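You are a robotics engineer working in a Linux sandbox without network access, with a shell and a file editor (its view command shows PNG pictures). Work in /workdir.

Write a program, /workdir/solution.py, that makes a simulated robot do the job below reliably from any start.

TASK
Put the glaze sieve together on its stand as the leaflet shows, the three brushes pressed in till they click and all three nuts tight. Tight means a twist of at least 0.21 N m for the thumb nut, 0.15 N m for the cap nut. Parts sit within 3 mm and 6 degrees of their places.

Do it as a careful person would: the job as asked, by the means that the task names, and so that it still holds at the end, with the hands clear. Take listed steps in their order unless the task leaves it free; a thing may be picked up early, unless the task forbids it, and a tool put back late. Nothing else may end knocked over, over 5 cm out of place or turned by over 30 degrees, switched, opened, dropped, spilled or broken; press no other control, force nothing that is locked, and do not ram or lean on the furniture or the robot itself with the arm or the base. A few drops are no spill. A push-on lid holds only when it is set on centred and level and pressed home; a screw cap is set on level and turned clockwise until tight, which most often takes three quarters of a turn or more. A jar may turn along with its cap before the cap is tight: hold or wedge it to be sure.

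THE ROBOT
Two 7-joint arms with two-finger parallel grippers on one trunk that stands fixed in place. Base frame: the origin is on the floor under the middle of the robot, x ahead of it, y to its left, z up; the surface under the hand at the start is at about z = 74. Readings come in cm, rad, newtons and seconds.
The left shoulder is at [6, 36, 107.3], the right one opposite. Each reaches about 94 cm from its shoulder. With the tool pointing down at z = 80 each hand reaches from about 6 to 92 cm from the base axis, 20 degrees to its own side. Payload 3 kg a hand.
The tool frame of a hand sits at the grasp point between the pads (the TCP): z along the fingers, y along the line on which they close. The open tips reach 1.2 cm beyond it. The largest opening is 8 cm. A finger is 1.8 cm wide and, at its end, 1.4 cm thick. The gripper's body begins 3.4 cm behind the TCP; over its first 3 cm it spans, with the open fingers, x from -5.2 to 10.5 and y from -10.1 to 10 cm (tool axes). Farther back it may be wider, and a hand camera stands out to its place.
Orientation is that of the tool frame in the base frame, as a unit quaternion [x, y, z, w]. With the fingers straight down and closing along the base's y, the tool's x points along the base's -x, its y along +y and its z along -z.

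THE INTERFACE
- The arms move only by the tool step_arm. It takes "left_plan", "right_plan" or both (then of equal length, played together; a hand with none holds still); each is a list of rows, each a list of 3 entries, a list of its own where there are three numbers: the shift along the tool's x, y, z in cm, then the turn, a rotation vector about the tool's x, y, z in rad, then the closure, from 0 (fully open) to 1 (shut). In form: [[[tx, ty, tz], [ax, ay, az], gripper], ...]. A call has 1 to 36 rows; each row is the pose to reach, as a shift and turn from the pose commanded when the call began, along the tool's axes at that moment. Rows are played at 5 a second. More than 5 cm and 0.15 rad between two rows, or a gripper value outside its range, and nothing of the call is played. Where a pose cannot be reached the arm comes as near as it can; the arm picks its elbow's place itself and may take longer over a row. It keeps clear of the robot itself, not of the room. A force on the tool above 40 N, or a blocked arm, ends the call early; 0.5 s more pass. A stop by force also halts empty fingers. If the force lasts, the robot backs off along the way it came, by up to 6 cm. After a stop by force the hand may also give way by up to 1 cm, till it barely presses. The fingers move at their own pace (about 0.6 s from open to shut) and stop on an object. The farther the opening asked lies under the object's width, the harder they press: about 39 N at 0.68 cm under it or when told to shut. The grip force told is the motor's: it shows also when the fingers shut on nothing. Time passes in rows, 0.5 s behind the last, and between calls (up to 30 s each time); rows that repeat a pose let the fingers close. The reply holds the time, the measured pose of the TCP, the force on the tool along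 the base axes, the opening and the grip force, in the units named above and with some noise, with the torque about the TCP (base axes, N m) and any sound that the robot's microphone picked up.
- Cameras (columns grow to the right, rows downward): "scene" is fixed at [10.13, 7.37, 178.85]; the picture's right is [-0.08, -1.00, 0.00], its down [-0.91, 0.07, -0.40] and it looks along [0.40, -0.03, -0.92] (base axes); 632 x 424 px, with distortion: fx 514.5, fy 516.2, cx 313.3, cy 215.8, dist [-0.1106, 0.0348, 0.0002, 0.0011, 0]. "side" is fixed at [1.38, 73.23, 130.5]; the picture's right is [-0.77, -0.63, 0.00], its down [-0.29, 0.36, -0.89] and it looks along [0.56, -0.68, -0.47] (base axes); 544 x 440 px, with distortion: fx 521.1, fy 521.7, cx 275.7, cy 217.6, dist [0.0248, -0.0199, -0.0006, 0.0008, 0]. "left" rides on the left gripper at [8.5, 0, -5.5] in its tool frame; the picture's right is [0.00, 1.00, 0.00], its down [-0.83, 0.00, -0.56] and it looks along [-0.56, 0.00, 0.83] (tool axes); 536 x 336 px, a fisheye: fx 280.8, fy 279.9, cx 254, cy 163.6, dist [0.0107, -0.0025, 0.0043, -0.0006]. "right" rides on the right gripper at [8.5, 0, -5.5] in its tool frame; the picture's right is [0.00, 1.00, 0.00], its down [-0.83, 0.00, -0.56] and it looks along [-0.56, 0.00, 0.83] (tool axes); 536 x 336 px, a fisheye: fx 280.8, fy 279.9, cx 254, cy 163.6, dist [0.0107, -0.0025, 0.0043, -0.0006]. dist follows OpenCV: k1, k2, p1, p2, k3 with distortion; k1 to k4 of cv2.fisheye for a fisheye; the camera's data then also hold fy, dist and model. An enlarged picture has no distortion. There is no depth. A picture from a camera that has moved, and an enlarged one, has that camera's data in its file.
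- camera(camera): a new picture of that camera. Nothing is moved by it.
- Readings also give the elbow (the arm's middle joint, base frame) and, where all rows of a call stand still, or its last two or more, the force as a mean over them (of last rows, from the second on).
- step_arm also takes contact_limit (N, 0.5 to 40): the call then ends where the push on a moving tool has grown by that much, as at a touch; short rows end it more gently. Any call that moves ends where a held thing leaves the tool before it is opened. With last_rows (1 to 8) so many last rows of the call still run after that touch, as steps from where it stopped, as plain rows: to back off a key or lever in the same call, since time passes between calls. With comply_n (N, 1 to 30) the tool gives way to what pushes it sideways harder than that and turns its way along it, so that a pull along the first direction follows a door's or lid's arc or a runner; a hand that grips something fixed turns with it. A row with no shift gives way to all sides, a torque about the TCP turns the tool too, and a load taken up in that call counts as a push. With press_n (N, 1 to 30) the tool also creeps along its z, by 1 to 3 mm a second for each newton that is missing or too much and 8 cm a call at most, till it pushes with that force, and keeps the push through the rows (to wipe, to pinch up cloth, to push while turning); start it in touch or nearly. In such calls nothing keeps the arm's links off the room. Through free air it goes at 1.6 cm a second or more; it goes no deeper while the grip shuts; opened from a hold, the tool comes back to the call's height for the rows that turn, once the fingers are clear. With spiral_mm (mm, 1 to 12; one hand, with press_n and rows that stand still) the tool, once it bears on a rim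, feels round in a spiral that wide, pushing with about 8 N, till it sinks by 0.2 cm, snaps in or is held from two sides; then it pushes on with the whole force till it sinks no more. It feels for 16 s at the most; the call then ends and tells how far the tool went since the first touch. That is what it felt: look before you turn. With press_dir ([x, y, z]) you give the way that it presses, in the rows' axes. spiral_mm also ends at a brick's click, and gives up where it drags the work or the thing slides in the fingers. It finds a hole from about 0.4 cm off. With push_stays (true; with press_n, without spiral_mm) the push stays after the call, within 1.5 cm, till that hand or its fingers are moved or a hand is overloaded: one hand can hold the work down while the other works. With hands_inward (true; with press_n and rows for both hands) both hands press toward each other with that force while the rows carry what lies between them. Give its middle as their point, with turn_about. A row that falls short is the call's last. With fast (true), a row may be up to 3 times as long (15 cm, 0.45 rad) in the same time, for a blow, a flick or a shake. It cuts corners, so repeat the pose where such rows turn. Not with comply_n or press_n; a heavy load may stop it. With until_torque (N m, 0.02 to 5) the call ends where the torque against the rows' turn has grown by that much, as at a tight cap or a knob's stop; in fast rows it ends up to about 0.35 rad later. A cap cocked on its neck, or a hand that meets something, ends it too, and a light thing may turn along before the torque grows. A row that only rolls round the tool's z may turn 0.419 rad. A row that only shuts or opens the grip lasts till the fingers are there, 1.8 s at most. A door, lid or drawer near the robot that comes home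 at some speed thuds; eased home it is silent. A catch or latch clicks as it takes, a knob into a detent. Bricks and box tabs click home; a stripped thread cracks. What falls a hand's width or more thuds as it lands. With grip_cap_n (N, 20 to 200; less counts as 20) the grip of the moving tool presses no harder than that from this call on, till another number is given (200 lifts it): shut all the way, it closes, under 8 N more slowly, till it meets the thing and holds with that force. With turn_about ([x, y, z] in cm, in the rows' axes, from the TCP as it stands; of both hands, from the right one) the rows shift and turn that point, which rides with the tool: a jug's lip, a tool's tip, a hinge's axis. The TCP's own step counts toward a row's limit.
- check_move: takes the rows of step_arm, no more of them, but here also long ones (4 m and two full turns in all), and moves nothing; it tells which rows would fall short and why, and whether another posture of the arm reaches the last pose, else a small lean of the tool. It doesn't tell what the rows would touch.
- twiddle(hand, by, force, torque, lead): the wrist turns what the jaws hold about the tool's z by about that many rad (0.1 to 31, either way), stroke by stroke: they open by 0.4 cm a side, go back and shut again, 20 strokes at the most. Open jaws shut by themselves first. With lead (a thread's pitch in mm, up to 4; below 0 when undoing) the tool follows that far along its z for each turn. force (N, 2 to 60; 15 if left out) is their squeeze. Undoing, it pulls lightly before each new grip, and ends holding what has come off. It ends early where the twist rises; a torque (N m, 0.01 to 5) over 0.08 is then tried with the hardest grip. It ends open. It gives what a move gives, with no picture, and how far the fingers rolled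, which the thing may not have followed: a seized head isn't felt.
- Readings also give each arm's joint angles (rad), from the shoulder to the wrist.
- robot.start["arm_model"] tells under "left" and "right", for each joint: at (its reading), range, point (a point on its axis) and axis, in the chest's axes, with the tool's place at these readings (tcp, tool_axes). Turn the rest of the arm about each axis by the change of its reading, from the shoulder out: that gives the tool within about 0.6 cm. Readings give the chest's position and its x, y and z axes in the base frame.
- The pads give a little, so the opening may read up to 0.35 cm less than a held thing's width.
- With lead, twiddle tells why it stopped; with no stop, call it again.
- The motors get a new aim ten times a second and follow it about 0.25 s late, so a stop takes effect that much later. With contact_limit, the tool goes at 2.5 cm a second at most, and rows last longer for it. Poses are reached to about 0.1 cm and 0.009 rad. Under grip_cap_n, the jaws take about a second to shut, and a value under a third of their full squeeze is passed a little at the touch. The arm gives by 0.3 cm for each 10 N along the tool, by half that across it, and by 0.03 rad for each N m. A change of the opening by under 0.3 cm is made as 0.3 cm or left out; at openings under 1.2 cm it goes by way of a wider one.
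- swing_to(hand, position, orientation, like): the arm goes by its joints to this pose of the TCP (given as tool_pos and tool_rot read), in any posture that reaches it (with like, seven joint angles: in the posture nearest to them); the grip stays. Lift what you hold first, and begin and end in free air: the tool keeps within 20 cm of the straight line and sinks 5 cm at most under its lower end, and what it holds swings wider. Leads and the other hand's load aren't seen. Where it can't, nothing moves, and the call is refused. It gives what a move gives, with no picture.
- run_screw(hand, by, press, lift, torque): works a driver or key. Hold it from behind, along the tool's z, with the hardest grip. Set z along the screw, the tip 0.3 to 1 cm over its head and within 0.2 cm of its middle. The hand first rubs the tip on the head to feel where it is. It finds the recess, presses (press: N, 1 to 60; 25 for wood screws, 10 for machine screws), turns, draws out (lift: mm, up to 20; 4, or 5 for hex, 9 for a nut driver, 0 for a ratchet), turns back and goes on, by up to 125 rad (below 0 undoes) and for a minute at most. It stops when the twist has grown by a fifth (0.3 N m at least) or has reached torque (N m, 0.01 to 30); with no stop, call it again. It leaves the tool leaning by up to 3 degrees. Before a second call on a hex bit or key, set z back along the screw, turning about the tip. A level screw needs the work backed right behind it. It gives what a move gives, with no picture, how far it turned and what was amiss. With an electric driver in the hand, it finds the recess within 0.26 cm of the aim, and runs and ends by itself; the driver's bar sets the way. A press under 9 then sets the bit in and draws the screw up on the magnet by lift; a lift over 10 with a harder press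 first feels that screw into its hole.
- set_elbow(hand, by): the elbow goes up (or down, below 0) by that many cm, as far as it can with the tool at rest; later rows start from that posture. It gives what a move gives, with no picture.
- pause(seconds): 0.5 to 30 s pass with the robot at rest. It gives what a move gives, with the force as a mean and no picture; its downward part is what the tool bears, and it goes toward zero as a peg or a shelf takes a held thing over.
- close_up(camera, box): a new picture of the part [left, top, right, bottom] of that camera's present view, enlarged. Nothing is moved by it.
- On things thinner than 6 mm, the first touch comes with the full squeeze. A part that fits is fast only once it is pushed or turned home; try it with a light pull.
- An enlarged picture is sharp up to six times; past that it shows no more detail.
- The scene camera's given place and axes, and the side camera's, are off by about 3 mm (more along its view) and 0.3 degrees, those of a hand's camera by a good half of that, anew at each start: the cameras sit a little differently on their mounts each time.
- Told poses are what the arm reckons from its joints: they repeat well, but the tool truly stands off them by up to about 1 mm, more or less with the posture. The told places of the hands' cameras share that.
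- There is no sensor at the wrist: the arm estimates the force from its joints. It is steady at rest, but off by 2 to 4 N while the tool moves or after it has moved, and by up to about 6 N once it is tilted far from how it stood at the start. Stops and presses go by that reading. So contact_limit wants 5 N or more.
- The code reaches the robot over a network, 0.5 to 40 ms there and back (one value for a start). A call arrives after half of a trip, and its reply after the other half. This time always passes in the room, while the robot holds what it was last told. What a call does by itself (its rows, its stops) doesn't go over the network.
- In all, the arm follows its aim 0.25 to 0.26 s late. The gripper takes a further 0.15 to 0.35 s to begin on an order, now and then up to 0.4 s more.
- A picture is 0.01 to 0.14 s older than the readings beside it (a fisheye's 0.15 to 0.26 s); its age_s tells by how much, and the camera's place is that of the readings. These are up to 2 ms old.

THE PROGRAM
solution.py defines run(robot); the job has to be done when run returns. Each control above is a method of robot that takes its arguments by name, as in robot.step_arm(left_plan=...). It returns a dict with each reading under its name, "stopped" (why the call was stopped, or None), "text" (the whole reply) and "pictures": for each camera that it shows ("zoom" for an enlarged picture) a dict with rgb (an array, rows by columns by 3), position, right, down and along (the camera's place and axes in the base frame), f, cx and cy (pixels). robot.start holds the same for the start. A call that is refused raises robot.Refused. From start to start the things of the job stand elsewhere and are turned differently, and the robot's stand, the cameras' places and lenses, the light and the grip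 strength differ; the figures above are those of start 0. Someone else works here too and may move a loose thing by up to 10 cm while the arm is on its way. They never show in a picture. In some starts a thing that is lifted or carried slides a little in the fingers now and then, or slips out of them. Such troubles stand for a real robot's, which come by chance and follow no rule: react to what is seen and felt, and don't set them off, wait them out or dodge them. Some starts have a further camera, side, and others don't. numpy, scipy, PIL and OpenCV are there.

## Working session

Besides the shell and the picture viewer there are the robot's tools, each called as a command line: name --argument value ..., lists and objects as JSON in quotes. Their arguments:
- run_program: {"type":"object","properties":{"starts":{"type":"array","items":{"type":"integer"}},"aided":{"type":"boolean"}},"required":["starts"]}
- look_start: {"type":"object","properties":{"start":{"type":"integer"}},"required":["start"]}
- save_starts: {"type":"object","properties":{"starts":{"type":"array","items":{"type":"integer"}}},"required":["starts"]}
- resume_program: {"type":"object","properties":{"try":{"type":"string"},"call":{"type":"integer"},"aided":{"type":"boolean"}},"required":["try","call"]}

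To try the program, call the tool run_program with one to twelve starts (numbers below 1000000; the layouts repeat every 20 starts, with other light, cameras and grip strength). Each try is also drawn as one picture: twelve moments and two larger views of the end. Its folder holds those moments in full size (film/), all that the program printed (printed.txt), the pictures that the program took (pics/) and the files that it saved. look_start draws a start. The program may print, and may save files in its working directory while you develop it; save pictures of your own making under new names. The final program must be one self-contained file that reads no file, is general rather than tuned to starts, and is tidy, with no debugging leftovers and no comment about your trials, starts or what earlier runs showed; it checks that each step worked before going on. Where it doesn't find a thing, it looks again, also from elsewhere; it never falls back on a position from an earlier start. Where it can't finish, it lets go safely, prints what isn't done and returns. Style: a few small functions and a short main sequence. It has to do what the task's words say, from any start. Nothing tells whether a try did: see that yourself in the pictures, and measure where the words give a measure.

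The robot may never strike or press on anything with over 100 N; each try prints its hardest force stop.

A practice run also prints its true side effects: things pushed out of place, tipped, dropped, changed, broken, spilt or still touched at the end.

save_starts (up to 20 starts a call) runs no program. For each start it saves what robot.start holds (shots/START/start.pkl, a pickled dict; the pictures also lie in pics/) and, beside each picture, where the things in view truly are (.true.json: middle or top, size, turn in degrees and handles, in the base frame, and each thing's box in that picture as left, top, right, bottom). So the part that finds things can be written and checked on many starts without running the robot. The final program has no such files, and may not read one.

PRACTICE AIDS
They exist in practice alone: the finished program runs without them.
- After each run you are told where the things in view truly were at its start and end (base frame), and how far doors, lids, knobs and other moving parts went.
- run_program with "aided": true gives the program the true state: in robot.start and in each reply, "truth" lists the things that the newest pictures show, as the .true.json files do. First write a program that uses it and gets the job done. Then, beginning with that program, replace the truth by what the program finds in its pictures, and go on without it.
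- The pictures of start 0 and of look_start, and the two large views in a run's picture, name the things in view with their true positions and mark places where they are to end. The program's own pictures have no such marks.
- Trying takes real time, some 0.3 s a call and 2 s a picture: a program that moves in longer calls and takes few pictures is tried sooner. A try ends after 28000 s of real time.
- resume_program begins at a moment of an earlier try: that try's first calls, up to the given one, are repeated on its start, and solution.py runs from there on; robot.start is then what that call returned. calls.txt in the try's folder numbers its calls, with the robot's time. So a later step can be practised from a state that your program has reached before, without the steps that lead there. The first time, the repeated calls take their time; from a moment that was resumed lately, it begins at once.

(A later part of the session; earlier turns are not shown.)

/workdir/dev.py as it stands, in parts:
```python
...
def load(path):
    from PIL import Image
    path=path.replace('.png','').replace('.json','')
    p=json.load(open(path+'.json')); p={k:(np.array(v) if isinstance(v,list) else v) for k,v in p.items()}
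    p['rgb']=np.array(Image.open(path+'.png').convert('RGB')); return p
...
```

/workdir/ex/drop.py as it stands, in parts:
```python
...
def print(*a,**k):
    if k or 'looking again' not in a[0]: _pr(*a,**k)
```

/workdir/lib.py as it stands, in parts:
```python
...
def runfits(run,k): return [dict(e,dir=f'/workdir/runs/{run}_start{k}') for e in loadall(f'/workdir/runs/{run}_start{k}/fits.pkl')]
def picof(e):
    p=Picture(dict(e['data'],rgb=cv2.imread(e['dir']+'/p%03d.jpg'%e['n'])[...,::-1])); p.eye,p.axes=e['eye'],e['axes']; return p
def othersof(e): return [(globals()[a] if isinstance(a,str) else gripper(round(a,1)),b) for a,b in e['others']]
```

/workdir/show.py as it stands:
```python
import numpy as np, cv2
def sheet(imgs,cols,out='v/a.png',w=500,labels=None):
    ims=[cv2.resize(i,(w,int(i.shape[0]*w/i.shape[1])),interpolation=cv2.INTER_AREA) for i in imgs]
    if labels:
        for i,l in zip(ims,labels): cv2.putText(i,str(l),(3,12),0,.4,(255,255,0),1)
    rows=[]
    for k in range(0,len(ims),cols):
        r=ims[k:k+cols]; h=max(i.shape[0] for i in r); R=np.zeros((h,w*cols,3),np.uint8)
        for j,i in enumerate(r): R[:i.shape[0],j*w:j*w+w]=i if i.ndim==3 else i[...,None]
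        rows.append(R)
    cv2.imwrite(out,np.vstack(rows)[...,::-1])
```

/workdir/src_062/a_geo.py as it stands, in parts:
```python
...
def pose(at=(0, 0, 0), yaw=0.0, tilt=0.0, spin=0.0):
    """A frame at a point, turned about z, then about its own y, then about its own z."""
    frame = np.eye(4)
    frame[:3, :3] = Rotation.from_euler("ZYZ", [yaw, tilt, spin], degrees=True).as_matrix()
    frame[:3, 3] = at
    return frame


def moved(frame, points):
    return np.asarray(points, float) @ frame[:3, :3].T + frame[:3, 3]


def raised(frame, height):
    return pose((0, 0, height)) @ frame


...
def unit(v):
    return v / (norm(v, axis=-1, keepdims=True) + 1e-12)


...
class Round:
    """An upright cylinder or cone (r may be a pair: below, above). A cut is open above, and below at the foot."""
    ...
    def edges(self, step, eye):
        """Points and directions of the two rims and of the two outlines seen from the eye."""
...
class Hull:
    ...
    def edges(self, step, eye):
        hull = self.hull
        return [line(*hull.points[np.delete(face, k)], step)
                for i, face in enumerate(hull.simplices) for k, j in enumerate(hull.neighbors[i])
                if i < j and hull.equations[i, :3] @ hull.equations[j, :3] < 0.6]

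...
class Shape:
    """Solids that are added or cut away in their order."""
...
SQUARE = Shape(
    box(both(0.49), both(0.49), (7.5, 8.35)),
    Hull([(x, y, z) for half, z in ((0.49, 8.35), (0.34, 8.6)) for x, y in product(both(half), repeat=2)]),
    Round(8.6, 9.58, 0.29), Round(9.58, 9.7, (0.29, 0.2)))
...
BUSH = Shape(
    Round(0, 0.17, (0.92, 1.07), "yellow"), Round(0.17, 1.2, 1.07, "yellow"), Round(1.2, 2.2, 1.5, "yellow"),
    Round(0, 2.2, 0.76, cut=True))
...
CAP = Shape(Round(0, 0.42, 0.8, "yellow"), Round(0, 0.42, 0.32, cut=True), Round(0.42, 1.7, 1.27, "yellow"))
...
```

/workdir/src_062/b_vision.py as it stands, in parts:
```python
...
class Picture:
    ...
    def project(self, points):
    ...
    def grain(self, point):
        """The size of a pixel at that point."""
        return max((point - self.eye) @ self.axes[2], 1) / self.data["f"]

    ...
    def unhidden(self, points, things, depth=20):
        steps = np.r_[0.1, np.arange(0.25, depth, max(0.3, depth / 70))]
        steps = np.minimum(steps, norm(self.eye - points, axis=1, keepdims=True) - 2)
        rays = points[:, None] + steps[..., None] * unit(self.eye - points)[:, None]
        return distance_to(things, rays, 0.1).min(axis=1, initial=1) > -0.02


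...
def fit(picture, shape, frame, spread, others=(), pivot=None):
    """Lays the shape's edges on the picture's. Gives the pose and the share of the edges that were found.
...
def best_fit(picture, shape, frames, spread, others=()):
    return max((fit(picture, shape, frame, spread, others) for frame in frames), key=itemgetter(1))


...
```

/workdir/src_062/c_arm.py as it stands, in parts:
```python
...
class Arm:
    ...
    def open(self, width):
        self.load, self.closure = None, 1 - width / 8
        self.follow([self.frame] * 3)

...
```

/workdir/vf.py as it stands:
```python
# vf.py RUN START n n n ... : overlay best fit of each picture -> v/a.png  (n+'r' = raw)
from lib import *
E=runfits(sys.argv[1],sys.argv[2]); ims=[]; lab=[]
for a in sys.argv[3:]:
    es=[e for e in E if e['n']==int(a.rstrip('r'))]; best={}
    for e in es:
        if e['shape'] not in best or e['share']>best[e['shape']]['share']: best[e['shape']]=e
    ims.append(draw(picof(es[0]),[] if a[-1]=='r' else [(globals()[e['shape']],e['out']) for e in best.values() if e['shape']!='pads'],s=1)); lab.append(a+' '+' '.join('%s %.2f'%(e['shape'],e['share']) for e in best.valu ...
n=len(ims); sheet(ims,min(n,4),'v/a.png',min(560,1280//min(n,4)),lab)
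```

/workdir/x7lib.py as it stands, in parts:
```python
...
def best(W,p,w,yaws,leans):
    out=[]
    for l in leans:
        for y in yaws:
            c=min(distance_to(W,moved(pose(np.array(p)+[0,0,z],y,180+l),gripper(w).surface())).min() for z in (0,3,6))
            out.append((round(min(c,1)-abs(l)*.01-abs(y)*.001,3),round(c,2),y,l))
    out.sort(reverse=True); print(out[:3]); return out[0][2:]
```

```bash
cd /workdir && W=330 ./lg 062 1207 "MOUNT tightening the cap" 40 | grep -v "fit \|look_at\|recognise\|aim goal" | head -16; cat > t60.py <<'EOF'
import glob,pickle,numpy as np
for d in sorted(glob.glob('runs/0[2-6]*')):
    try: f=open(d+'/fits.pkl','rb')
    except: continue
    out=[];last=None
    while True:
        try: r=pickle.load(f)
        except Exception: break
        t=[t for t in r.get('truth') or [] if t['name']=='brass bush']
        if t and 87.9<t[0]['centre'][2]<89:
            z=t[0]['centre'][2]
            if last is None or abs(z-last)>.035: out.append('%s/%s:%.2f'%(r['who'][:9],r['shape'][:5],z)); last=z
    if out: print(d[5:],' '.join(out))
EOF
python3 t60.py | cut -c1-220
```

```text
1475 1285 === MOUNT tightening the cap nut call 603
1479 1292 elbow left [35.01, 54.96, 110.03] [-0.88 -0.68 0.27]
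1480 1292 crank_direction ok -235.53
1496 1312 check left: row 9 (row 9: joint 4 at its end (1 is at the shoulder); short by 1.0 cm and 0.07 rad; another posture of the arm reaches 
1498 1314 SWING left [35.02, 55.01, 110.01]
1503 1323 step_arm 627 left {} [40.51, 28.46, 106.14] F [-4.3, -2.6, -0.5] w 3.37 ['left hand out of reach: row 34 (row 34: joint 4 at its end ; short by 0.8 cm and 0.052 rad)']
1505 1325 elbow left [40.54, 28.38, 106.1] [ 0.41 -0.64 -0.84]
1506 1326 step_arm 630 left {} [40.64, 28.66, 106.11] F [-5.0, -3.2, -0.3] w 3.37 ['left hand out of reach: row 1 (row 1: joint 4 at its end ; short by 1.0 cm and 0.07 rad)']
1510 1330 SWING left [34.97, 55.06, 110.0]
1515 1338 free_hands ok
1517 1338 crank_direction ok -235.65
1530 1355 check left: row 9 (row 9: joint 4 at its end (1 is at the shoulder); short by 0.8 cm and 0.052 rad; another posture of the arm reaches
1531 1357 SWING left [34.99, 55.01, 109.99]
1536 1365 step_arm 652 left {} [40.48, 28.47, 105.96] F [-4.4, -2.7, 0.5] w 3.37 ['left hand out of reach: row 34 (row 34: joint 4 at its end ; short by 0.8 cm and 0.052 rad)']
1538 1367 elbow left [40.53, 28.38, 105.99] [ 0.39 -0.62 -0.82]
1538 1368 step_arm 655 left {} [40.55, 28.68, 105.99] F [-2.9, -3.1, 0.0] w 3.37 ['left hand out of reach: row 1 (row 1: joint 4 at its end ; short by 1.0 cm and 0.07 rad)']
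022_start7 check_sea/BUSH:88.10
023_start2 check_sea/BUSH:88.10
025_start2 check_sea/BUSH:88.10
029_start104 check_sea/BUSH:88.10
029_start114 check_sea/BUSH:88.10
029_start116 check_sea/BUSH:88.10 check_sea/CAP:88.20
034_start101 check_sea/BUSH:88.10
034_start109 check_sea/BUSH:88.10
034_start112 check_sea/BUSH:88.60
035_start205 is_seated/BUSH:88.20 find_nut/NUT:88.10 find_nut/CAP:88.20
035_start206 is_seated/BUSH:88.40 aim/CRANK:88.50 readings_/CRANK:88.40 aim/CRANK:88.20
035_start207 is_seated/BUSH:88.10 is_seated/CAP:88.20
035_start208 is_seated/BUSH:88.10
035_start210 is_seated/BUSH:88.30 aim/CRANK:88.40 aim/CRANK:88.50 readings_/CRANK:88.60
035_start211 is_seated/BUSH:88.10
035_start213 is_seated/BUSH:88.20
035_start216 is_seated/BUSH:88.10
035_start218 is_seated/BUSH:88.10 is_seated/CRANK:88.20
037_start112 is_seated/BUSH:88.10
037_start204 is_seated/BUSH:88.10
037_start205 is_seated/BUSH:88.20
037_start206 is_seated/BUSH:88.30
037_start210 is_seated/BUSH:88.60
037_start211 is_seated/BUSH:88.10
037_start218 is_seated/BUSH:88.10
038_start206 is_seated/BUSH:88.60 readings_/NUT:88.20 find_nut/NUT:88.10 find_nut/CAP:88.20
038_start210 readings_/NUT:88.10 find_nut/CAP:88.20
039_start300 is_seated/BUSH:88.10 is_seated/CRANK:88.20
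039_start301 is_seated/BUSH:88.10
039_start302 is_seated/BUSH:88.10
039_start303 is_seated/BUSH:88.80 readings_/NUT:88.10 is_seated/CAP:88.20
039_start304 is_seated/BUSH:88.10
039_start308 is_seated/BUSH:88.10 is_seated/CAP:88.20
039_start309 is_seated/BUSH:88.20 readings_/NUT:88.10 is_seated/CAP:88.20
039_start312 is_seated/BUSH:88.10
039_start314 is_seated/BUSH:88.10
039_start315 is_seated/BUSH:88.90 readings_/NUT:88.10 is_seated/CRANK:88.20
039_start317 is_seated/BUSH:88.10
039_start319 is_seated/BUSH:88.10 find_nut/CAP:88.20
044_start500 is_seated/BUSH:88.10
044_start501 is_seated/BUSH:88.10
044_start508 is_seated/BUSH:88.10 is_seated/CAP:88.20
044_start511 is_seated/BUSH:88.10
044_start514 is_seated/BUSH:88.80 readings_/NUT:88.10 find_nut/CAP:88.20
044_start606 readings_/NUT:88.10 find_nut/CAP:88.20
044_start609 is_seated/BUSH:88.10 is_seated/CRANK:88.20 find_nut/CAP:88.10 find_nut/CAP:88.20
044_start612 is_seated/BUSH:88.60 readings_/NUT:88.10 is_seated/CRANK:88.20
044_start613 is_seated/BUSH:88.10
044_start615 is_seated/BUSH:88.50 readings_/NUT:88.10 is_seated/CAP:88.20
044_start617 is_seated/BUSH:88.10
044_start619 is_seated/BUSH:88.10 find_nut/CAP:88.20
049_start705 is_seated/BUSH:88.40 readings_/NUT:88.10 is_seated/CRANK:88.20
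049_start708 is_seated/BUSH:88.80 readings_/NUT:88.20
049_start711 is_seated/BUSH:88.80 readings_/NUT:88.10 is_seated/CAP:88.20
049_start717 is_seated/BUSH:88.10 is_seated/CAP:88.40
050_start711 calibrate/pads:88.20
```

```bash
cd /workdir && W=210 ./lg 062 1224 "MOUNT crank" 90 | grep "step_arm\|twiddle\|MOUNT" | cut -c1-175; echo;  W=210 ./lg 049 717 "MOUNT crank" 90 | grep "step_arm\|twiddle\|MOUNT" | cut -c1-175; grep "find_nut" runs/062_start1224/log.txt | tail -16 | awk 'NR%2' | cut -c1-100
```

```text
1406 1225 === MOUNT crank call 535
1458 1278 step_arm 567 left {'cl': 10} [64.13, -13.65, 91.27] F [3.0, -1.8, -0.3] w 2.12 []
1479 1288 === MOUNT cap nut call 575
1526 1334 step_arm 605 right {'cl': 10} [63.73, -13.62, 92.91] F [-0.2, 2.6, 0.7] w 2.48 []
1534 1339 === MOUNT tightening the cap nut call 610
1655 1434 twiddle 633 left {'by': 15} [63.83, -13.35, 92.55] F [1.1, 0.2, -0.3] w 3.93 ['fingers rolled: 14.992', 'strokes: 6']
1786 1496 twiddle 642 left {'by': 15} [63.99, -13.36, 92.34] F [0.9, -0.3, -1.1] w 4.03 ['fingers rolled: 14.992', 'strokes: 6']
1961 1579 twiddle 646 left {'by': 15} [64.11, -13.66, 92.29] F [1.6, 0.6, -1.5] w 3.9 ['fingers rolled: 10.35', 'strokes: 9', 'stopped: the twist at the wrist rose to the torq
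1968 1592 === MOUNT turning the crank to the right call 652
2027 1640 twiddle 672 right {'by': 5.214973100500403} [63.91, -13.57, 92.21] F [1.6, 0.4, -0.6] w 3.89 ['fingers rolled: 5.219', 'strokes: 3']
2050 1669 twiddle 686 right {'by': 0.4485383160226914} [63.77, -13.84, 92.42] F [0.9, 0.7, -1.8] w 3.87 ['fingers rolled: 0.454', 'strokes: 1']

 968 1035 === MOUNT crank call 643
1007 1089 step_arm 673 left {'cl': 7} [44.28, 8.65, 77.78] F [-0.8, 0.1, 1.6] w 1.71 []
1044 1131 step_arm 701 left {'cl': 10} [62.57, 12.78, 91.15] F [-0.5, 1.6, 3.3] w 2.13 []
1052 1138 === MOUNT cap nut call 709
1099 1183 step_arm 735 left {'cl': 7} [46.15, -0.78, 75.45] F [0.2, 1.2, 1.0] w 2.49 []
1149 1234 step_arm 771 left {'cl': 10} [62.86, 13.14, 92.94] F [0.5, 0.8, 2.2] w 2.46 []
1155 1239 === MOUNT tightening the cap nut call 776
1216 1295 twiddle 795 left {'by': 3.5} [62.81, 13.01, 92.77] F [0.5, 0.2, -0.1] w 3.9 ['fingers rolled: 3.491', 'strokes: 3']
1228 1309 === MOUNT turning the crank to the right call 802
1274 1350 twiddle 815 left {'by': 5.557213229771527} [62.84, 12.9, 92.74] F [1.4, 1.0, 0.7] w 4.05 ['fingers rolled: 5.55', 'strokes: 3']
1294 1379 twiddle 830 left {'by': 0.17204316683476456} [62.84, 12.86, 92.75] F [0.6, 0.5, -1.0] w 3.93 ['fingers rolled: 0.175', 'strokes: 1']
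1365 1193    fit find_nut p099 NUT 0.68 [ 61.67 -22.96  88.11] y-42.7 t0.0 d [-0.03 -0.14 -0.03] 
1406 1225    fit find_nut p100 NUT 0.72 [ 61.73 -22.79  88.11] y-42.7 t0.0 d [0.06 0.18 0.  ] 
1552 1359    fit find_nut p112 CAP 0.67 [ 63.88 -13.42  91.33] y-23.9 t0.0 d [ 0.13  0.14 -0.07] 
1657 1435    fit find_nut p113 CAP 0.64 [ 63.88 -13.37  91.07] y-23.9 t0.0 d [-0.    0.05 -0.26] 
1789 1497    fit find_nut p114 CAP 0.67 [ 64.03 -13.38  90.85] y-23.9 t0.0 d [-0.05  0.14 -0.32] 
1963 1580    fit find_nut p115 CAP 0.65 [ 63.98 -13.57  90.69] y-23.9 t0.0 d [-0.04 -0.2  -0.15] 
1980 1613    fit find_nut p117 CAP 0.66 [ 63.93 -13.63  90.72] y-23.9 t0.0 d [-0.06 -0.06  0.04] 
2037 1661    fit find_nut p119 CAP 0.71 [ 63.8  -13.83  90.92] y-23.9 t0.0 d [-0.13 -0.19  0.2 ] 
```

```bash
cd /workdir && cat > t61.py <<'EOF'
import glob,pickle,numpy as np,sys
np.set_printoptions(precision=2,suppress=True,linewidth=200)
for d in sorted(sum((glob.glob('runs/%s_*'%r) for r in sys.argv[1:]),[])):
    f=open(d+'/fits.pkl','rb'); R=[]
    while True:
        try: R.append(pickle.load(f))
        except Exception: break
    R=[r for r in R if r['who']=='find_nut']
    out=[];groups=[]
    for r in R:
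        if not groups or np.linalg.norm(groups[-1][0]['frame'][:2,3]-r['frame'][:2,3])>3: groups.append([])
        groups[-1].append(r)
    for g in groups:
        a=g[0]['frame'][:3,3]; best={}
        for r in g:
            if r['n'] not in best or r['share']>best[r['n']]['share']: best[r['n']]=r
        out.append(' '.join('%d'%round(10*np.linalg.norm(r['out'][:2,3]-a[:2])) for r in best.values())+' z%.2f'%list(best.values())[-1]['out'][2,3])
    print(d[5:],' | '.join(out))
EOF
python3 t61.py 060 062
```

```text
060_start1100 1 1 1 0 z88.12 | 1 0 0 2 z88.25 | 1 1 2 2 2 z90.72
060_start1104 2 0 0 1 1 1 2 z88.08 | 1 1 1 1 z88.16 | 1 1 1 1 0 z90.75
060_start1105 1 0 0 1 z88.16 | 1 1 1 1 z88.09 | 1 1 2 2 2 z90.78
060_start1107 2 1 1 2 z88.03 | 1 0 1 1 z88.12 | 2 1 2 2 2 z90.61
060_start1108 1 1 1 1 z88.12 | 1 1 1 1 1 2 z88.07 | 2 2 3 2 2 z90.70
060_start1109 2 0 1 1 z88.11 | 1 1 1 0 z88.11 | 0 1 1 2 1 z90.77
060_start1110 
060_start1111 1 1 0 1 z88.12 | 1 1 2 2 z88.11 | 0 1 1 1 1 z90.68
060_start1115 1 0 1 1 z88.08 | 1 1 1 1 z88.14 | 3 3 3 3 4 z90.66
060_start1116 1 0 0 1 z88.17 | 1 0 1 1 z88.15 | 2 1 2 2 1 2 z90.89
060_start1119 1 1 0 2 z88.06 | 2 0 0 1 z88.09 | 1 2 1 1 1 z90.66
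060_start1128 2 0 1 1 z88.18 | 0 1 1 1 z88.12 | 1 1 1 2 1 z90.74
062_start1201 1 1 0 1 z88.04 | 2 0 0 1 z88.11 | 1 3 4 4 2 3 z90.68
062_start1202 1 0 1 1 z88.10 | 2 1 0 1 z88.19 | 2 2 2 2 2 5 z90.93
062_start1203 1 0 1 2 z88.03 | 1 1 1 1 z88.13 | 0 1 1 1 1 z90.63
062_start1206 2 1 0 1 z88.12 | 2 0 1 2 z88.08 | 2 1 1 2 3 2 z90.65
062_start1207 2 1 0 2 z88.05 | 1 1 1 0 z88.12 | 2 5 6 6 6 6 6 z91.63
062_start1210 1 1 1 1 z88.10 | 1 0 0 1 z88.11 | 4 1 1 2 2 3 4 3 z90.94
062_start1212 1 1 1 1 z88.22 | 1 0 1 2 z88.04 | 1 2 1 1 2 3 3 z90.93
062_start1213 1 1 1 2 z88.09 | 1 1 2 1 z88.17 | 1 0 0 1 3 4 z91.02
062_start1214 2 1 1 1 z88.06 | 2 1 0 1 z88.22 | 1 2 2 2 2 4 z90.83
062_start1217 2 1 1 1 z88.10 | 2 1 2 2 z88.06 | 2 1 2 1 2 2 z90.63
062_start1218 0 1 2 0 z88.15 | 1 2 2 2 z88.09 | 0 1 0 2 3 2 z90.64
062_start1224 2 1 1 1 z88.11 | 1 1 2 1 1 1 z88.11 | 2 3 3 2 2 3 z90.92
```

```bash
cd /workdir && grep -n "def " lib.py && cat > t62.py <<'EOF'
from lib import *
import glob,pickle
T={1201:(56.2,7.2),1202:(57.6,2.6),1203:(52.7,-5.2),1206:(65.2,4.0),1207:(50.6,12.4),1210:(57.4,-2.3),1212:(61,-2.1),1213:(66.2,.9),1214:(54.9,-9.1),1217:(62.9,13),1218:(67.9,1.0),1224:(63.9,-13.5)}
for k,t in T.items():
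    R=runfits('062',k)
    st=[r for r in R if r['who']=='measure_stand'][-1]['out'][:2,3]
    C=[r for r in R if r['who']=='find_nut' and r['shape']=='CAP']; seen={}
    for r in C:
        if r['n'] not in seen or r['share']>seen[r['n']]['share']: seen[r['n']]=r
    z=C[0]['frame'][2,3]; out=[]
    for r in seen.values():
        p=picof('062',k,r); g=pose((*st,z))
        G,s=best_fit(p,CAP,(g,raised(g,-.4)),(.1,.1,.25,0,0,0),othersof(r)); z=G[2,3]
        out.append('%d>%d(%.2f %.1f)'%(round(10*norm(r['out'][:2,3]-t)),round(10*norm(G[:2,3]-t)),s,z))
    print(k,'stand %.1f seat %.1f'%(10*norm(st-t),10*norm(C[0]['frame'][:2,3]-t)),*out)
EOF
sed -n '/def runfits/,$p' lib.py
```

```text
7:def data(k): return pickle.load(open(f'/workdir/data/{k}.pkl','rb'))
9:def tpose(t):
14:def H(pr):
16:def draw(pic,things,others=(),s=2,crop=False):
24:def calib(k):
29:def handpose(d):
32:def loadall(p):
38:def runfits(run,k): return [dict(e,dir=f'/workdir/runs/{run}_start{k}') for e in loadall(f'/workdir/runs/{run}_start{k}/fits.pkl')]
39:def picof(e):
41:def othersof(e): return [(globals()[a] if isinstance(a,str) else gripper(round(a,1)),b) for a,b in e['others']]
def runfits(run,k): return [dict(e,dir=f'/workdir/runs/{run}_start{k}') for e in loadall(f'/workdir/runs/{run}_start{k}/fits.pkl')]
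def picof(e):
    p=Picture(dict(e['data'],rgb=cv2.imread(e['dir']+'/p%03d.jpg'%e['n'])[...,::-1])); p.eye,p.axes=e['eye'],e['axes']; return p
def othersof(e): return [(globals()[a] if isinstance(a,str) else gripper(round(a,1)),b) for a,b in e['others']]
```

```bash
cd /workdir && sed -i "s/picof('062',k,r)/picof(r)/" t62.py && OMP_NUM_THREADS=1 python3 t62.py; python3 vf.py 062 1224 112 113 115 117 119 >/dev/null
```

```text
1201 stand 0.6 seat 3.7 4>1(0.68 91.2) 2>1(0.63 91.0) 1>1(0.75 90.8) 1>1(0.77 90.7) 2>1(0.71 90.8) 1>0(0.72 90.6)
1202 stand 0.4 seat 2.4 1>2(0.70 91.6) 0>0(0.80 91.1) 0>0(0.69 90.9) 1>1(0.81 90.8) 1>3(0.72 91.0) 3>3(0.75 91.0)
1203 stand 1.5 seat 0.5 0>0(0.72 91.2) 1>1(0.73 91.0) 1>1(0.64 90.8) 1>1(0.70 90.7) 0>1(0.72 90.6)
1206 stand 0.4 seat 0.8 1>2(0.77 91.3) 1>1(0.71 91.1) 1>1(0.66 90.9) 2>2(0.77 90.8) 2>0(0.75 90.9) 2>2(0.73 90.9)
1207 stand 0.3 seat 1.7 1>1(0.60 91.3) 3>1(0.59 91.4) 4>1(0.60 91.3) 4>1(0.59 91.3) 4>0(0.61 91.3) 4>1(0.61 91.3) 4>1(0.60 91.3)
1210 stand 1.8 seat 0.6 5>2(0.59 91.3) 1>1(0.72 91.1) 1>1(0.80 90.9) 2>2(0.80 90.7) 2>2(0.68 90.8) 4>3(0.75 90.8) 4>1(0.64 90.7) 4>3(0.70 90.8)
1212 stand 2.3 seat 1.6 3>3(0.63 91.3) 2>2(0.79 91.1) 3>3(0.79 90.9) 2>1(0.85 90.7) 3>3(0.72 90.6) 3>3(0.69 90.9) 4>2(0.64 90.6)
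1213 stand 1.4 seat 0.5 1>1(0.62 91.4) 0>0(0.78 91.1) 1>1(0.70 90.9) 1>1(0.74 90.8) 3>1(0.66 90.8) 4>1(0.65 90.7)
1214 stand 2.2 seat 1.3 1>3(0.64 91.5) 3>3(0.77 91.0) 3>3(0.78 90.8) 1>1(0.73 90.7) 3>4(0.73 90.8) 5>4(0.68 90.7)
1217 stand 0.4 seat 0.6 2>2(0.65 91.3) 1>1(0.62 91.1) 2>2(0.69 90.9) 1>1(0.71 90.7) 1>2(0.72 90.7) 1>0(0.66 90.7)
1218 stand 1.3 seat 1.5 1>1(0.74 91.2) 2>2(0.74 91.1) 2>2(0.65 90.8) 1>1(0.76 90.7) 1>1(0.75 90.7) 1>1(0.74 90.6)
1224 stand 1.9 seat 1.5 1>1(0.69 91.3) 2>2(0.64 91.0) 2>2(0.68 90.8) 1>1(0.66 90.7) 1>1(0.68 90.7) 3>1(0.62 90.6)
```

View /workdir/v/a.png

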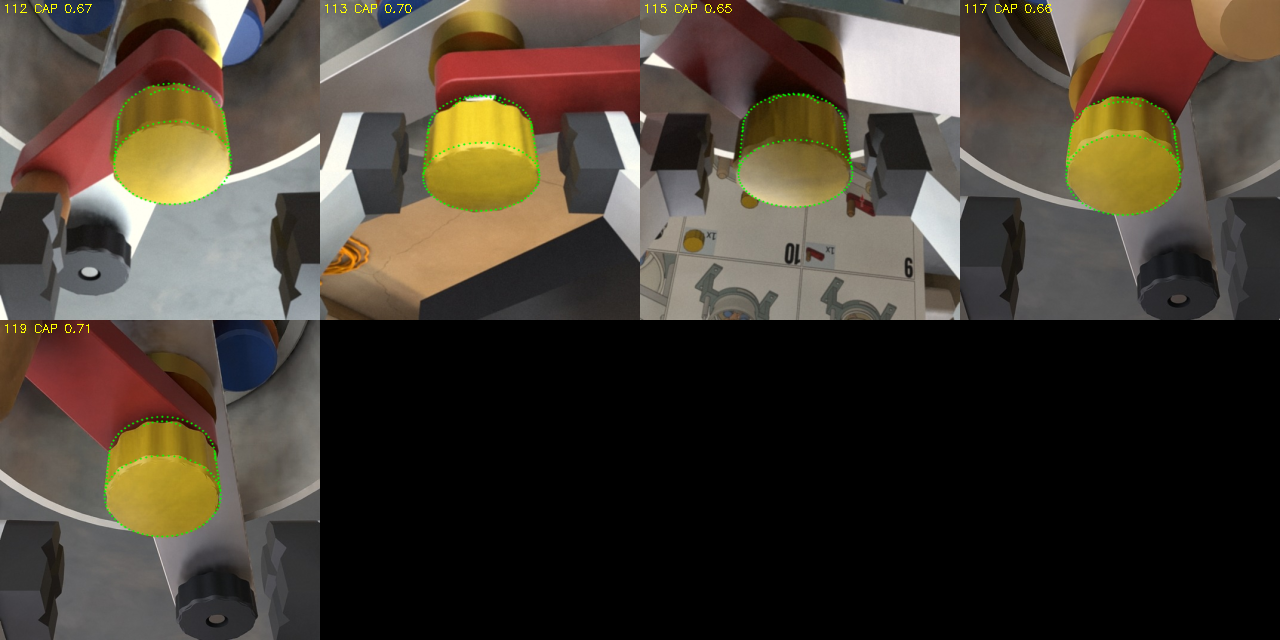

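```bash
cd /workdir && cat > t63.py <<'EOF'
from lib import *
import glob,pickle
from multiprocessing import Pool
E=[]
for d in sorted(glob.glob('runs/0[345]*')):
    try: R=runfits(d[5:8],int(d.split('start')[1]))
    except Exception: continue
    seen={}
    for r in R:
        if r['shape']=='CAP' and r['who'] in('find_nut','is_seated','find_load','aim') and r.get('truth'):
            t=[t for t in r['truth'] if t['name']=='cap nut']
            if t and r['share']>.5 and t[0]['tilt']<3: seen[r['n']]=dict(r,t=t[0])
    E+=list(seen.values())
print(len(E),Counter(e['who'] for e in E),E[0]['t'])
E=E[::max(len(E)//90,1)]
pickle.dump(E,open('data/capfits.pkl','wb'))
def ev(a):
    z0,z1,r,zd,rd=a
    S=Shape(Round(0,z0,.8,'yellow'),Round(0,z0,.32,cut=True),Round(z0,z1,r,'yellow'),*([Round(z1,zd,(r,rd))] if zd else []))
    o=[]
    for e in E:
        p=picof(e); c=np.array(e['t']['centre']); g=pose(c-(0,0,.94))
        try: G,s=fit(p,S,g,(.1,.1,.15,0,0,0),othersof(e))
        except Trouble: continue
        u=unit((p.eye-c)*(1,1,0)); d=G[:3,3]-g[:3,3]; o.append((s,d@u,d[2]))
    o=np.array(o); return a,o.mean(0).round(3),o.std(0).round(3)
with Pool(8) as P:
    for x in P.map(ev,[(z0,z1,r,0,0) for z0,z1 in((.42,1.7),(.42,1.6),(.42,1.5),(.42,1.8)) for r in(1.22,1.27,1.31)]): print(*x)
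EOF
nproc; OMP_NUM_THREADS=1 python3 t63.py
```

```text
2
322 Counter({'find_nut': 176, 'aim': 111, 'is_seated': 35}) {'name': 'cap nut', 'centre': [63.0, 4.1, 94.4], 'size': [2.6, 2.6, 1.8], 'yaw': -84.0, 'tilt': 0, 'foot_top_z': [93.5, 95.3]}
(0.42, 1.7, 1.22, 0, 0) [0.72 0.12 0.03] [0.06 0.06 0.07]
(0.42, 1.7, 1.27, 0, 0) [ 0.74 -0.   -0.06] [0.06 0.06 0.06]
(0.42, 1.7, 1.31, 0, 0) [ 0.72 -0.02 -0.09] [0.04 0.1  0.07]
(0.42, 1.6, 1.22, 0, 0) [0.65 0.15 0.11] [0.07 0.09 0.1 ]
(0.42, 1.6, 1.27, 0, 0) [0.7  0.13 0.08] [0.04 0.08 0.08]
(0.42, 1.6, 1.31, 0, 0) [0.73 0.06 0.03] [0.04 0.05 0.06]
(0.42, 1.5, 1.22, 0, 0) [0.6  0.09 0.17] [0.05 0.05 0.09]
(0.42, 1.5, 1.27, 0, 0) [0.66 0.08 0.15] [0.05 0.14 0.11]
(0.42, 1.5, 1.31, 0, 0) [0.68 0.09 0.14] [0.05 0.07 0.07]
(0.42, 1.8, 1.22, 0, 0) [ 0.68  0.07 -0.08] [0.05 0.08 0.07]
(0.42, 1.8, 1.27, 0, 0) [ 0.7  -0.04 -0.16] [0.04 0.11 0.09]
(0.42, 1.8, 1.31, 0, 0) [ 0.69 -0.05 -0.18] [0.04 0.15 0.09]
```

```bash
cd /workdir && cat > t64.py <<'EOF'
from lib import *
import pickle
from multiprocessing import Pool
E=pickle.load(open('data/capfits.pkl','rb'))
def ev(a):
    z0,z1,r=a
    S=Shape(Round(0,z0,.8,'yellow'),Round(0,z0,.32,cut=True),Round(z0,z1,r,'yellow'))
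    o=[]; rng=np.random.default_rng(0)
    for e in E:
        p=picof(e); c=np.array(e['t']['centre']); g=pose(c-(0,0,.9))
        try: G,s=fit(p,S,pose(rng.normal(size=3)*(.1,.1,.15))@g,(.1,.1,.25,0,0,0),othersof(e))
        except Trouble: continue
        u=unit((p.eye-c)*(1,1,0)); d=G[:3,3]-g[:3,3]; o.append((s,d@u,d[2],e['who']=='aim'))
    o=np.array(o); m=o[:,3]>0; return a,'free',o[~m,:3].mean(0).round(3),o[~m,1:3].std(0).round(3),'held',o[m,:3].mean(0).round(3),o[m,1:3].std(0).round(3)
np.set_printoptions(precision=3)
with Pool(2) as P:
    for x in P.map(ev,[(z0,z1,r) for z0 in(.3,.4,.5) for z1 in(1.55,1.62,1.7) for r in(1.27,1.3)]): print(*x)
EOF
OMP_NUM_THREADS=1 python3 t64.py
```

```text
(0.3, 1.55, 1.27) free [0.716 0.026 0.075] [0.099 0.086] held [0.746 0.004 0.034] [0.048 0.057]
(0.3, 1.55, 1.3) free [0.718 0.008 0.036] [0.106 0.084] held [ 0.726 -0.069 -0.001] [0.055 0.059]
(0.3, 1.62, 1.27) free [ 0.738 -0.031 -0.024] [0.116 0.091] held [ 0.73  -0.081 -0.06 ] [0.097 0.059]
(0.3, 1.62, 1.3) free [ 0.724 -0.033 -0.052] [0.161 0.11 ] held [ 0.722 -0.163 -0.095] [0.101 0.07 ]
(0.3, 1.7, 1.27) free [ 0.714 -0.029 -0.104] [0.152 0.119] held [ 0.713 -0.064 -0.138] [0.055 0.055]
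(0.3, 1.7, 1.3) free [ 0.711 -0.035 -0.135] [0.182 0.126] held [ 0.684 -0.111 -0.163] [0.111 0.066]
(0.4, 1.55, 1.27) free [0.702 0.143 0.126] [0.153 0.117] held [0.675 0.05  0.004] [0.127 0.095]
(0.4, 1.55, 1.3) free [0.738 0.116 0.092] [0.071 0.07 ] held [ 0.675  0.04  -0.004] [0.115 0.084]
(0.4, 1.62, 1.27) free [0.695 0.091 0.032] [0.106 0.097] held [ 0.736  0.067 -0.029] [0.105 0.076]
(0.4, 1.62, 1.3) free [ 0.717  0.064 -0.006] [0.068 0.075] held [ 0.7   -0.006 -0.06 ] [0.1  0.06]
(0.4, 1.7, 1.27) free [ 0.72  -0.003 -0.088] [0.101 0.089] held [ 0.775 -0.054 -0.129] [0.04  0.054]
(0.4, 1.7, 1.3) free [ 0.706 -0.011 -0.119] [0.137 0.107] held [ 0.743 -0.112 -0.157] [0.064 0.066]
(0.5, 1.55, 1.27) free [0.66  0.119 0.116] [0.193 0.138] held [ 0.627 -0.004  0.025] [0.117 0.073]
(0.5, 1.55, 1.3) free [0.692 0.141 0.107] [0.119 0.088] held [0.631 0.007 0.011] [0.175 0.079]
(0.5, 1.62, 1.27) free [0.703 0.165 0.072] [0.159 0.121] held [ 0.654  0.017 -0.039] [0.126 0.072]
(0.5, 1.62, 1.3) free [0.745 0.134 0.032] [0.076 0.074] held [ 0.668  0.032 -0.065] [0.114 0.08 ]
(0.5, 1.7, 1.27) free [ 0.693  0.096 -0.039] [0.111 0.095] held [ 0.7    0.013 -0.112] [0.085 0.064]
(0.5, 1.7, 1.3) free [ 0.725  0.068 -0.08 ] [0.072 0.073] held [ 0.709 -0.036 -0.143] [0.077 0.06 ]
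```

```bash
cd /workdir && for k in 1201 1202 1207 1210 1214; do echo == $k; grep "read_rotor" runs/062_start$k/log.txt | cut -c1-60;  awk '/MOUNT cap nut/{on=1} /MOUNT tightening the cap/{on=0} on' runs/062_start$k/log.txt | grep "fit find\|aim goal\|step_arm" | sed 's/  */ /g; s/stopped in//' | cut -d' ' -f4- | cut -c1-90 | head -15; done
```

```text
== 1201
1195 1019 read_rotor [56.19  7.23 82.2 ] y-57.8 t0.0
find_load p101 CAP 0.80 [56.36 7.33 93.43] y-75.6 t0.2 d [ 0.03 -0.09 -0.1 ] 
find_seat p101 SQUARE 0.79 [56.15 7.52 82.2 ] y-24.8 t0.0 d [-0.15 0.12 0. ] 
goal [ 56.12 7.56 93.28 -85.56 -0.19 -20.04] held [0.6 0.04 1.78]
find_load p102 CAP 0.81 [56.14 7.5 92.63] y-75.6 t0.3 d [-0.02 -0.05 -0.01] 
find_seat p102 SQUARE 0.79 [56.12 7.55 82.2 ] y-24.0 t0.0 d [-0.03 0.03 0. ] 
goal [ 56.1 7.65 93.28 -85.56 -0.11 -20.26] held [0.56 0.01 1.8 ]
556 left {'contact_limit': 10} [56.13, 7.61, 93.68] F [-1.4, 1.3, 1.6] w 2.47 [" row 8 (le
find_load p103 CAP 0.80 [56.09 7.56 93.46] y-75.8 t0.3 d [-0.01 -0.02 -0. ] 
find_seat p103 SQUARE 0.81 [56.12 7.51 82.2 ] y-24.2 t0.0 d [ 0. -0.04 0. ] 
goal [ 56.12 7.62 93.29 -85.7 -0.08 -20.1 ] held [ 0.55 -0. 1.81]
find_load p104 CAP 0.80 [56.19 7.46 92.61] y-75.6 t0.6 d [ 0.04 0.01 -0.03] 
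find_seat p104 SQUARE 0.81 [56.15 7.57 82.2 ] y-23.9 t0.0 d [0.03 0.05 0. ] 
goal [ 56.11 7.67 93.31 -85.57 -0.19 -20.27] held [0.56 0.04 1.83]
565 left {'contact_limit': 10} [56.19, 7.67, 93.67] F [-0.5, 2.2, 3.3] w 2.47 [" row 8 (le
566 left {'press_n': 9} [56.02, 7.33, 93.18] F [0.5, 1.5, 2.3] w 2.45 ['the left tool went
== 1202
1328 1123 read_rotor [57.79  2.67 82.2 ] y61.4 t0.0
find_load p123 CAP 0.75 [57.74 2.76 93.5 ] y74.3 t0.5 d [ 0.04 0.07 -0.04] 
find_seat p123 SQUARE 0.72 [57.74 2.69 82.2 ] y-146.9 t0.0 d [ 0.06 -0.06 0. ] 
goal [ 57.72 2.6 93.27 94.48 0.41 -27.22] held [ 0.77 -0.04 1.71]
find_load p124 CAP 0.75 [57.73 2.72 92.56] y74.3 t0.5 d [ 0.02 -0.01 0.02] 
find_seat p124 SQUARE 0.73 [57.73 2.8 82.2 ] y-147.3 t0.0 d [-0.01 0.11 0. ] 
goal [ 57.68 2.74 93.25 94.42 0.25 -26.65] held [ 0.78 -0.06 1.68]
578 right {'contact_limit': 10} [57.71, 2.67, 93.24] F [-1.1, 2.3, 4.5] w 2.46 []
== 1207
1341 1177 read_rotor [50.7  12.24 82.2 ] y-63.1 t0.0
find_load p103 CAP 0.80 [50.77 12.25 93.38] y-59.2 t1.0 d [ 0.05 -0.11 -0.09] 
find_seat p103 SQUARE 0.69 [50.56 12.56 82.2 ] y-149.6 t0.0 d [-0.24 0.19 0. ] 
goal [ 50.54 12.71 92.99 -79.29 0.09 -1.11] held [-0.12 -0.01 1.6 ]
find_load p104 CAP 0.80 [50.59 12.45 92.63] y-59.2 t0.6 d [ 0. -0.08 -0.04] 
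find_seat p104 SQUARE 0.69 [50.55 12.56 82.2 ] y-149.9 t0.0 d [-0.01 -0. 0. ] 
goal [ 50.52 12.77 93.04 -79.29 0.43 -0.4 ] held [-0.2 -0.02 1.64]
588 left {'contact_limit': 10} [50.62, 12.79, 93.42] F [0.2, 0.0, 0.0] w 2.49 [" row 8 (le
find_load p105 CAP 0.81 [50.43 12.53 93.39] y-59.3 t0.2 d [-0.02 -0.03 -0.03] 
find_seat p105 SQUARE 0.63 [50.56 12.52 82.2 ] y-149.5 t0.0 d [ 0.01 -0.04 0. ] 
goal [ 50.56 12.75 93.07 -79.29 0.46 -0.42] held [-0.22 -0.05 1.67]
find_load p106 CAP 0.81 [50.61 12.47 92.65] y-59.3 t0.0 d [ 0.04 -0.01 -0.01] 
find_seat p106 SQUARE 0.64 [50.59 12.57 82.2 ] y-149.7 t0.0 d [0.02 0.06 0. ] 
goal [ 50.54 12.81 93.08 -79.45 0.34 -0.3 ] held [-0.23 -0.01 1.68]
598 left {'contact_limit': 10} [50.65, 12.87, 93.4] F [0.3, 0.0, -0.7] w 2.46 [" row 8 (le
599 left {'press_n': 9} [50.44, 12.55, 92.91] F [1.4, 0.9, 0.2] w 2.46 ['the left tool wen
== 1210
1293 1109 read_rotor [57.22 -2.35 82.2 ] y168.1 t0.0
find_load p129 CAP 0.71 [57.31 -2.55 93.47] y101.5 t2.7 d [ 0.09 -0.06 0.05] 
find_seat p129 SQUARE 0.69 [57.36 -2.32 82.2 ] y-158.2 t0.0 d [0.15 0.1 0. ] 
goal [ 57.33 -2.31 93.09 131.48 -0.07 7.24] held [-0.18 -0.01 1.68]
find_load p130 CAP 0.70 [57.4 -2.29 92.6 ] y101.4 t0.3 d [ 0.01 -0.01 -0.01] 
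find_seat p130 SQUARE 0.71 [57.39 -2.36 82.2 ] y-157.1 t0.0 d [ 0.03 -0.04 0. ] 
goal [ 57.36 -2.34 93.1 131.49 -0.18 7.02] held [-0.17 -0.01 1.69]
626 right {'contact_limit': 10} [57.4, -2.37, 93.13] F [-1.4, 1.2, 7.9] w 2.51 []
== 1214
1430 1156 read_rotor [54.88 -9.18 82.2 ] y55.1 t0.0
find_load p139 CAP 0.78 [54.62 -9. 93.45] y22.4 t1.4 d [ 0.05 0.06 -0.06] 
find_seat p139 SQUARE 0.43 [54.87 -9.03 82.2 ] y-156.0 t0.0 d [0.27 0.05 0. ] 
goal [ 54.86 -9.1 93.02 102.5 -0.05 -1.56] held [-0.02 -0.02 1.62]
find_load p140 CAP 0.79 [54.9 -9.04 92.58] y22.4 t0.1 d [-0.01 0.02 -0.01] 
find_seat p140 SQUARE 0.67 [54.93 -9.23 82.2 ] y-156.2 t0.0 d [ 0.06 -0.2 0. ] 
goal [ 54.93 -9.32 93.03 102.5 -0.01 -1.61] held [-0.04 -0.02 1.63]
644 right {'contact_limit': 10} [54.92, -9.33, 92.96] F [0.1, -0.3, 2.4] w 2.46 []
```

```bash
cd /workdir && cat > t65.py <<'EOF'
from lib import *
from show import sheet
ims=[]
for k,n in((1201,102),(1207,104),(1210,130),(1214,140)):
    r=[r for r in runfits('062',k) if r['n']==n and r['shape']=='SQUARE'][0]; p=picof(r)
    c=p.project(moved(r['out'],(0,0,9))); h=1.5/p.grain(moved(r['out'],(0,0,9)))
    im=np.uint8(p.rgb.clip(0,255))[...,::-1]; s=320/(2*h); M=np.array([[s,0,-s*(c[0]-h)],[0,s,-s*(c[1]-h)]])
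    im=cv2.warpAffine(im,M,(320,320),flags=cv2.INTER_CUBIC)
    pts,_=SQUARE.edges(.05,moved(inv(r['out']),p.eye)); pts=moved(r['out'],pts); pts=pts[p.unhidden(pts,[(SQUARE,r['out']),*othersof(r)])]
    for q in p.project(pts): cv2.circle(im,tuple(np.int32(M@[*q,1])),1,(0,255,0),-1)
    ims.append(im)
cv2.imwrite('v/a.png',cv2.hconcat(ims))
EOF
OMP_NUM_THREADS=1 python3 t65.py
```

```text
(no output)
```

View /workdir/v/a.png

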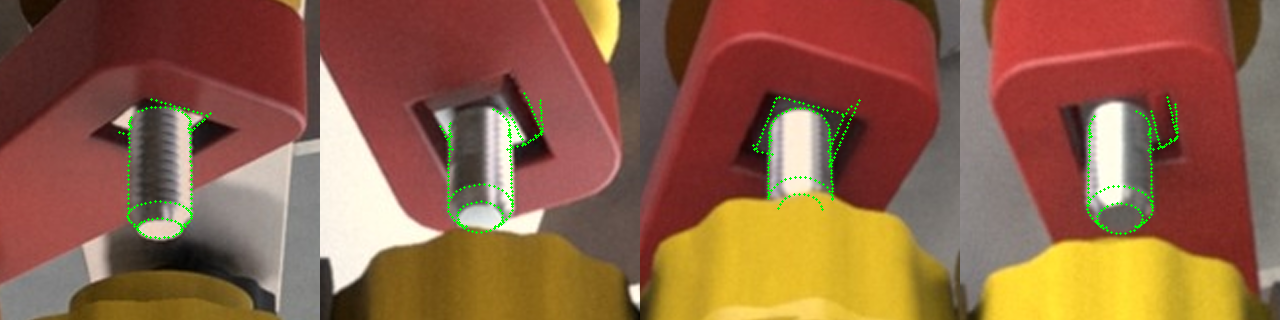

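```bash
cd /workdir && cat > t66.py <<'EOF'
from lib import *
import sys
for k in map(int,sys.argv[2:]):
    R=runfits(sys.argv[1],k); b=[r for r in R if r['who']=='is_seated' and r['shape']=='BUSH'][-1]; seen={}
    br=[r for r in R if r['shape']=='BRIDGE'][-1]['out']
    for r in R:
        if r['n']>b['n'] and r['shape'] in('SQUARE','CAP','CRANK') and r['who'] in('find_seat','is_seated','find_nut','read_rotor'): seen.setdefault(r['n'],r)
    out=[]
    for n,r in seen.items():
        try: G,s=best_fit(picof(r),Shape(Round(1.2,2.2,1.5)),[pose((*b['out'][:2,3],87+h)) for h in(0,.25,.5)],(.04,.04,.15,0,0,0),[o for o in othersof(r) if o[0] is not BUSH])
        except Trouble: continue
        out.append('%s%d:%.2f(%.2f)'%(r['who'][:6],n,G[2,3]-87,s))
    print(k,*out)
EOF
OMP_NUM_THREADS=1 python3 t66.py 062 1224 1212 1213
```

```text
1224 read_r101:-0.08(0.92) find_s104:0.11(0.72) find_s105:0.08(0.70) is_sea106:-0.06(0.78) find_s108:-0.04(0.83) find_s109:-0.05(0.82) is_sea110:-0.06(0.88) find_n112:0.03(0.65) find_n113:-0.06(0.68) find_n114:-0.13(0.67) find_n115:0.53(0.32) find_n117:0.56(0.30) find_n119:-0.00(0.47)
1212 read_r95:-0.11(0.91) find_s98:-0.09(0.86) find_s99:-0.13(0.85) is_sea100:-0.09(0.77) find_s102:-0.04(0.85) find_s103:-0.08(0.83) find_s104:-0.02(0.82) find_s105:-0.01(0.81) is_sea106:-0.05(0.86) find_n108:-0.04(0.70) find_n109:0.10(0.40) find_n110:-0.01(0.39) find_n111:0.01(0.45) find_n112:-0.06(0.66) find_n114:-0.06(0.70) find_n116:-0.18(0.42)
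1213 read_r95:-0.02(0.92) find_s100:-0.04(0.77) find_s101:-0.01(0.77) is_sea102:0.01(0.77) find_s104:0.00(0.80) find_s105:0.01(0.86) is_sea106:-0.02(0.88) find_n108:0.10(0.71) find_n109:0.06(0.54) find_n110:0.05(0.46) find_n111:-0.08(0.73) find_n113:-0.02(0.72) find_n115:-0.12(0.47)
```

```bash
cd /workdir && grep -rh "out of reach" runs/0[01]*/printed.txt 2>/dev/null | head -2 | cut -c1-300; grep -h "out of reach" runs/0[3-6]*/log.txt | grep -o "out of reach[^(]*(" | sort | uniq -c | sort -rn | grep "," | head -5; grep -h "out of reach" runs/0[3-6]*/log.txt | wc -l;  grep -h "out of reach" runs/0[3-6]*/log.txt | grep -v step_arm | head -3 | cut -c1-250; grep -h "out of reach" runs/0[3-6]*/log.txt | grep press_n | head -3 | cut -c1-250
```

```text
     12 out of reach, approached as far as the arm can: row 1 (
      3 out of reach, approached as far as the arm can: row 4 (
      2 out of reach, approached as far as the arm can: row 5 (
      2 out of reach, approached as far as the arm can: row 3 (
      2 out of reach, approached as far as the arm can: row 26 (
98
```

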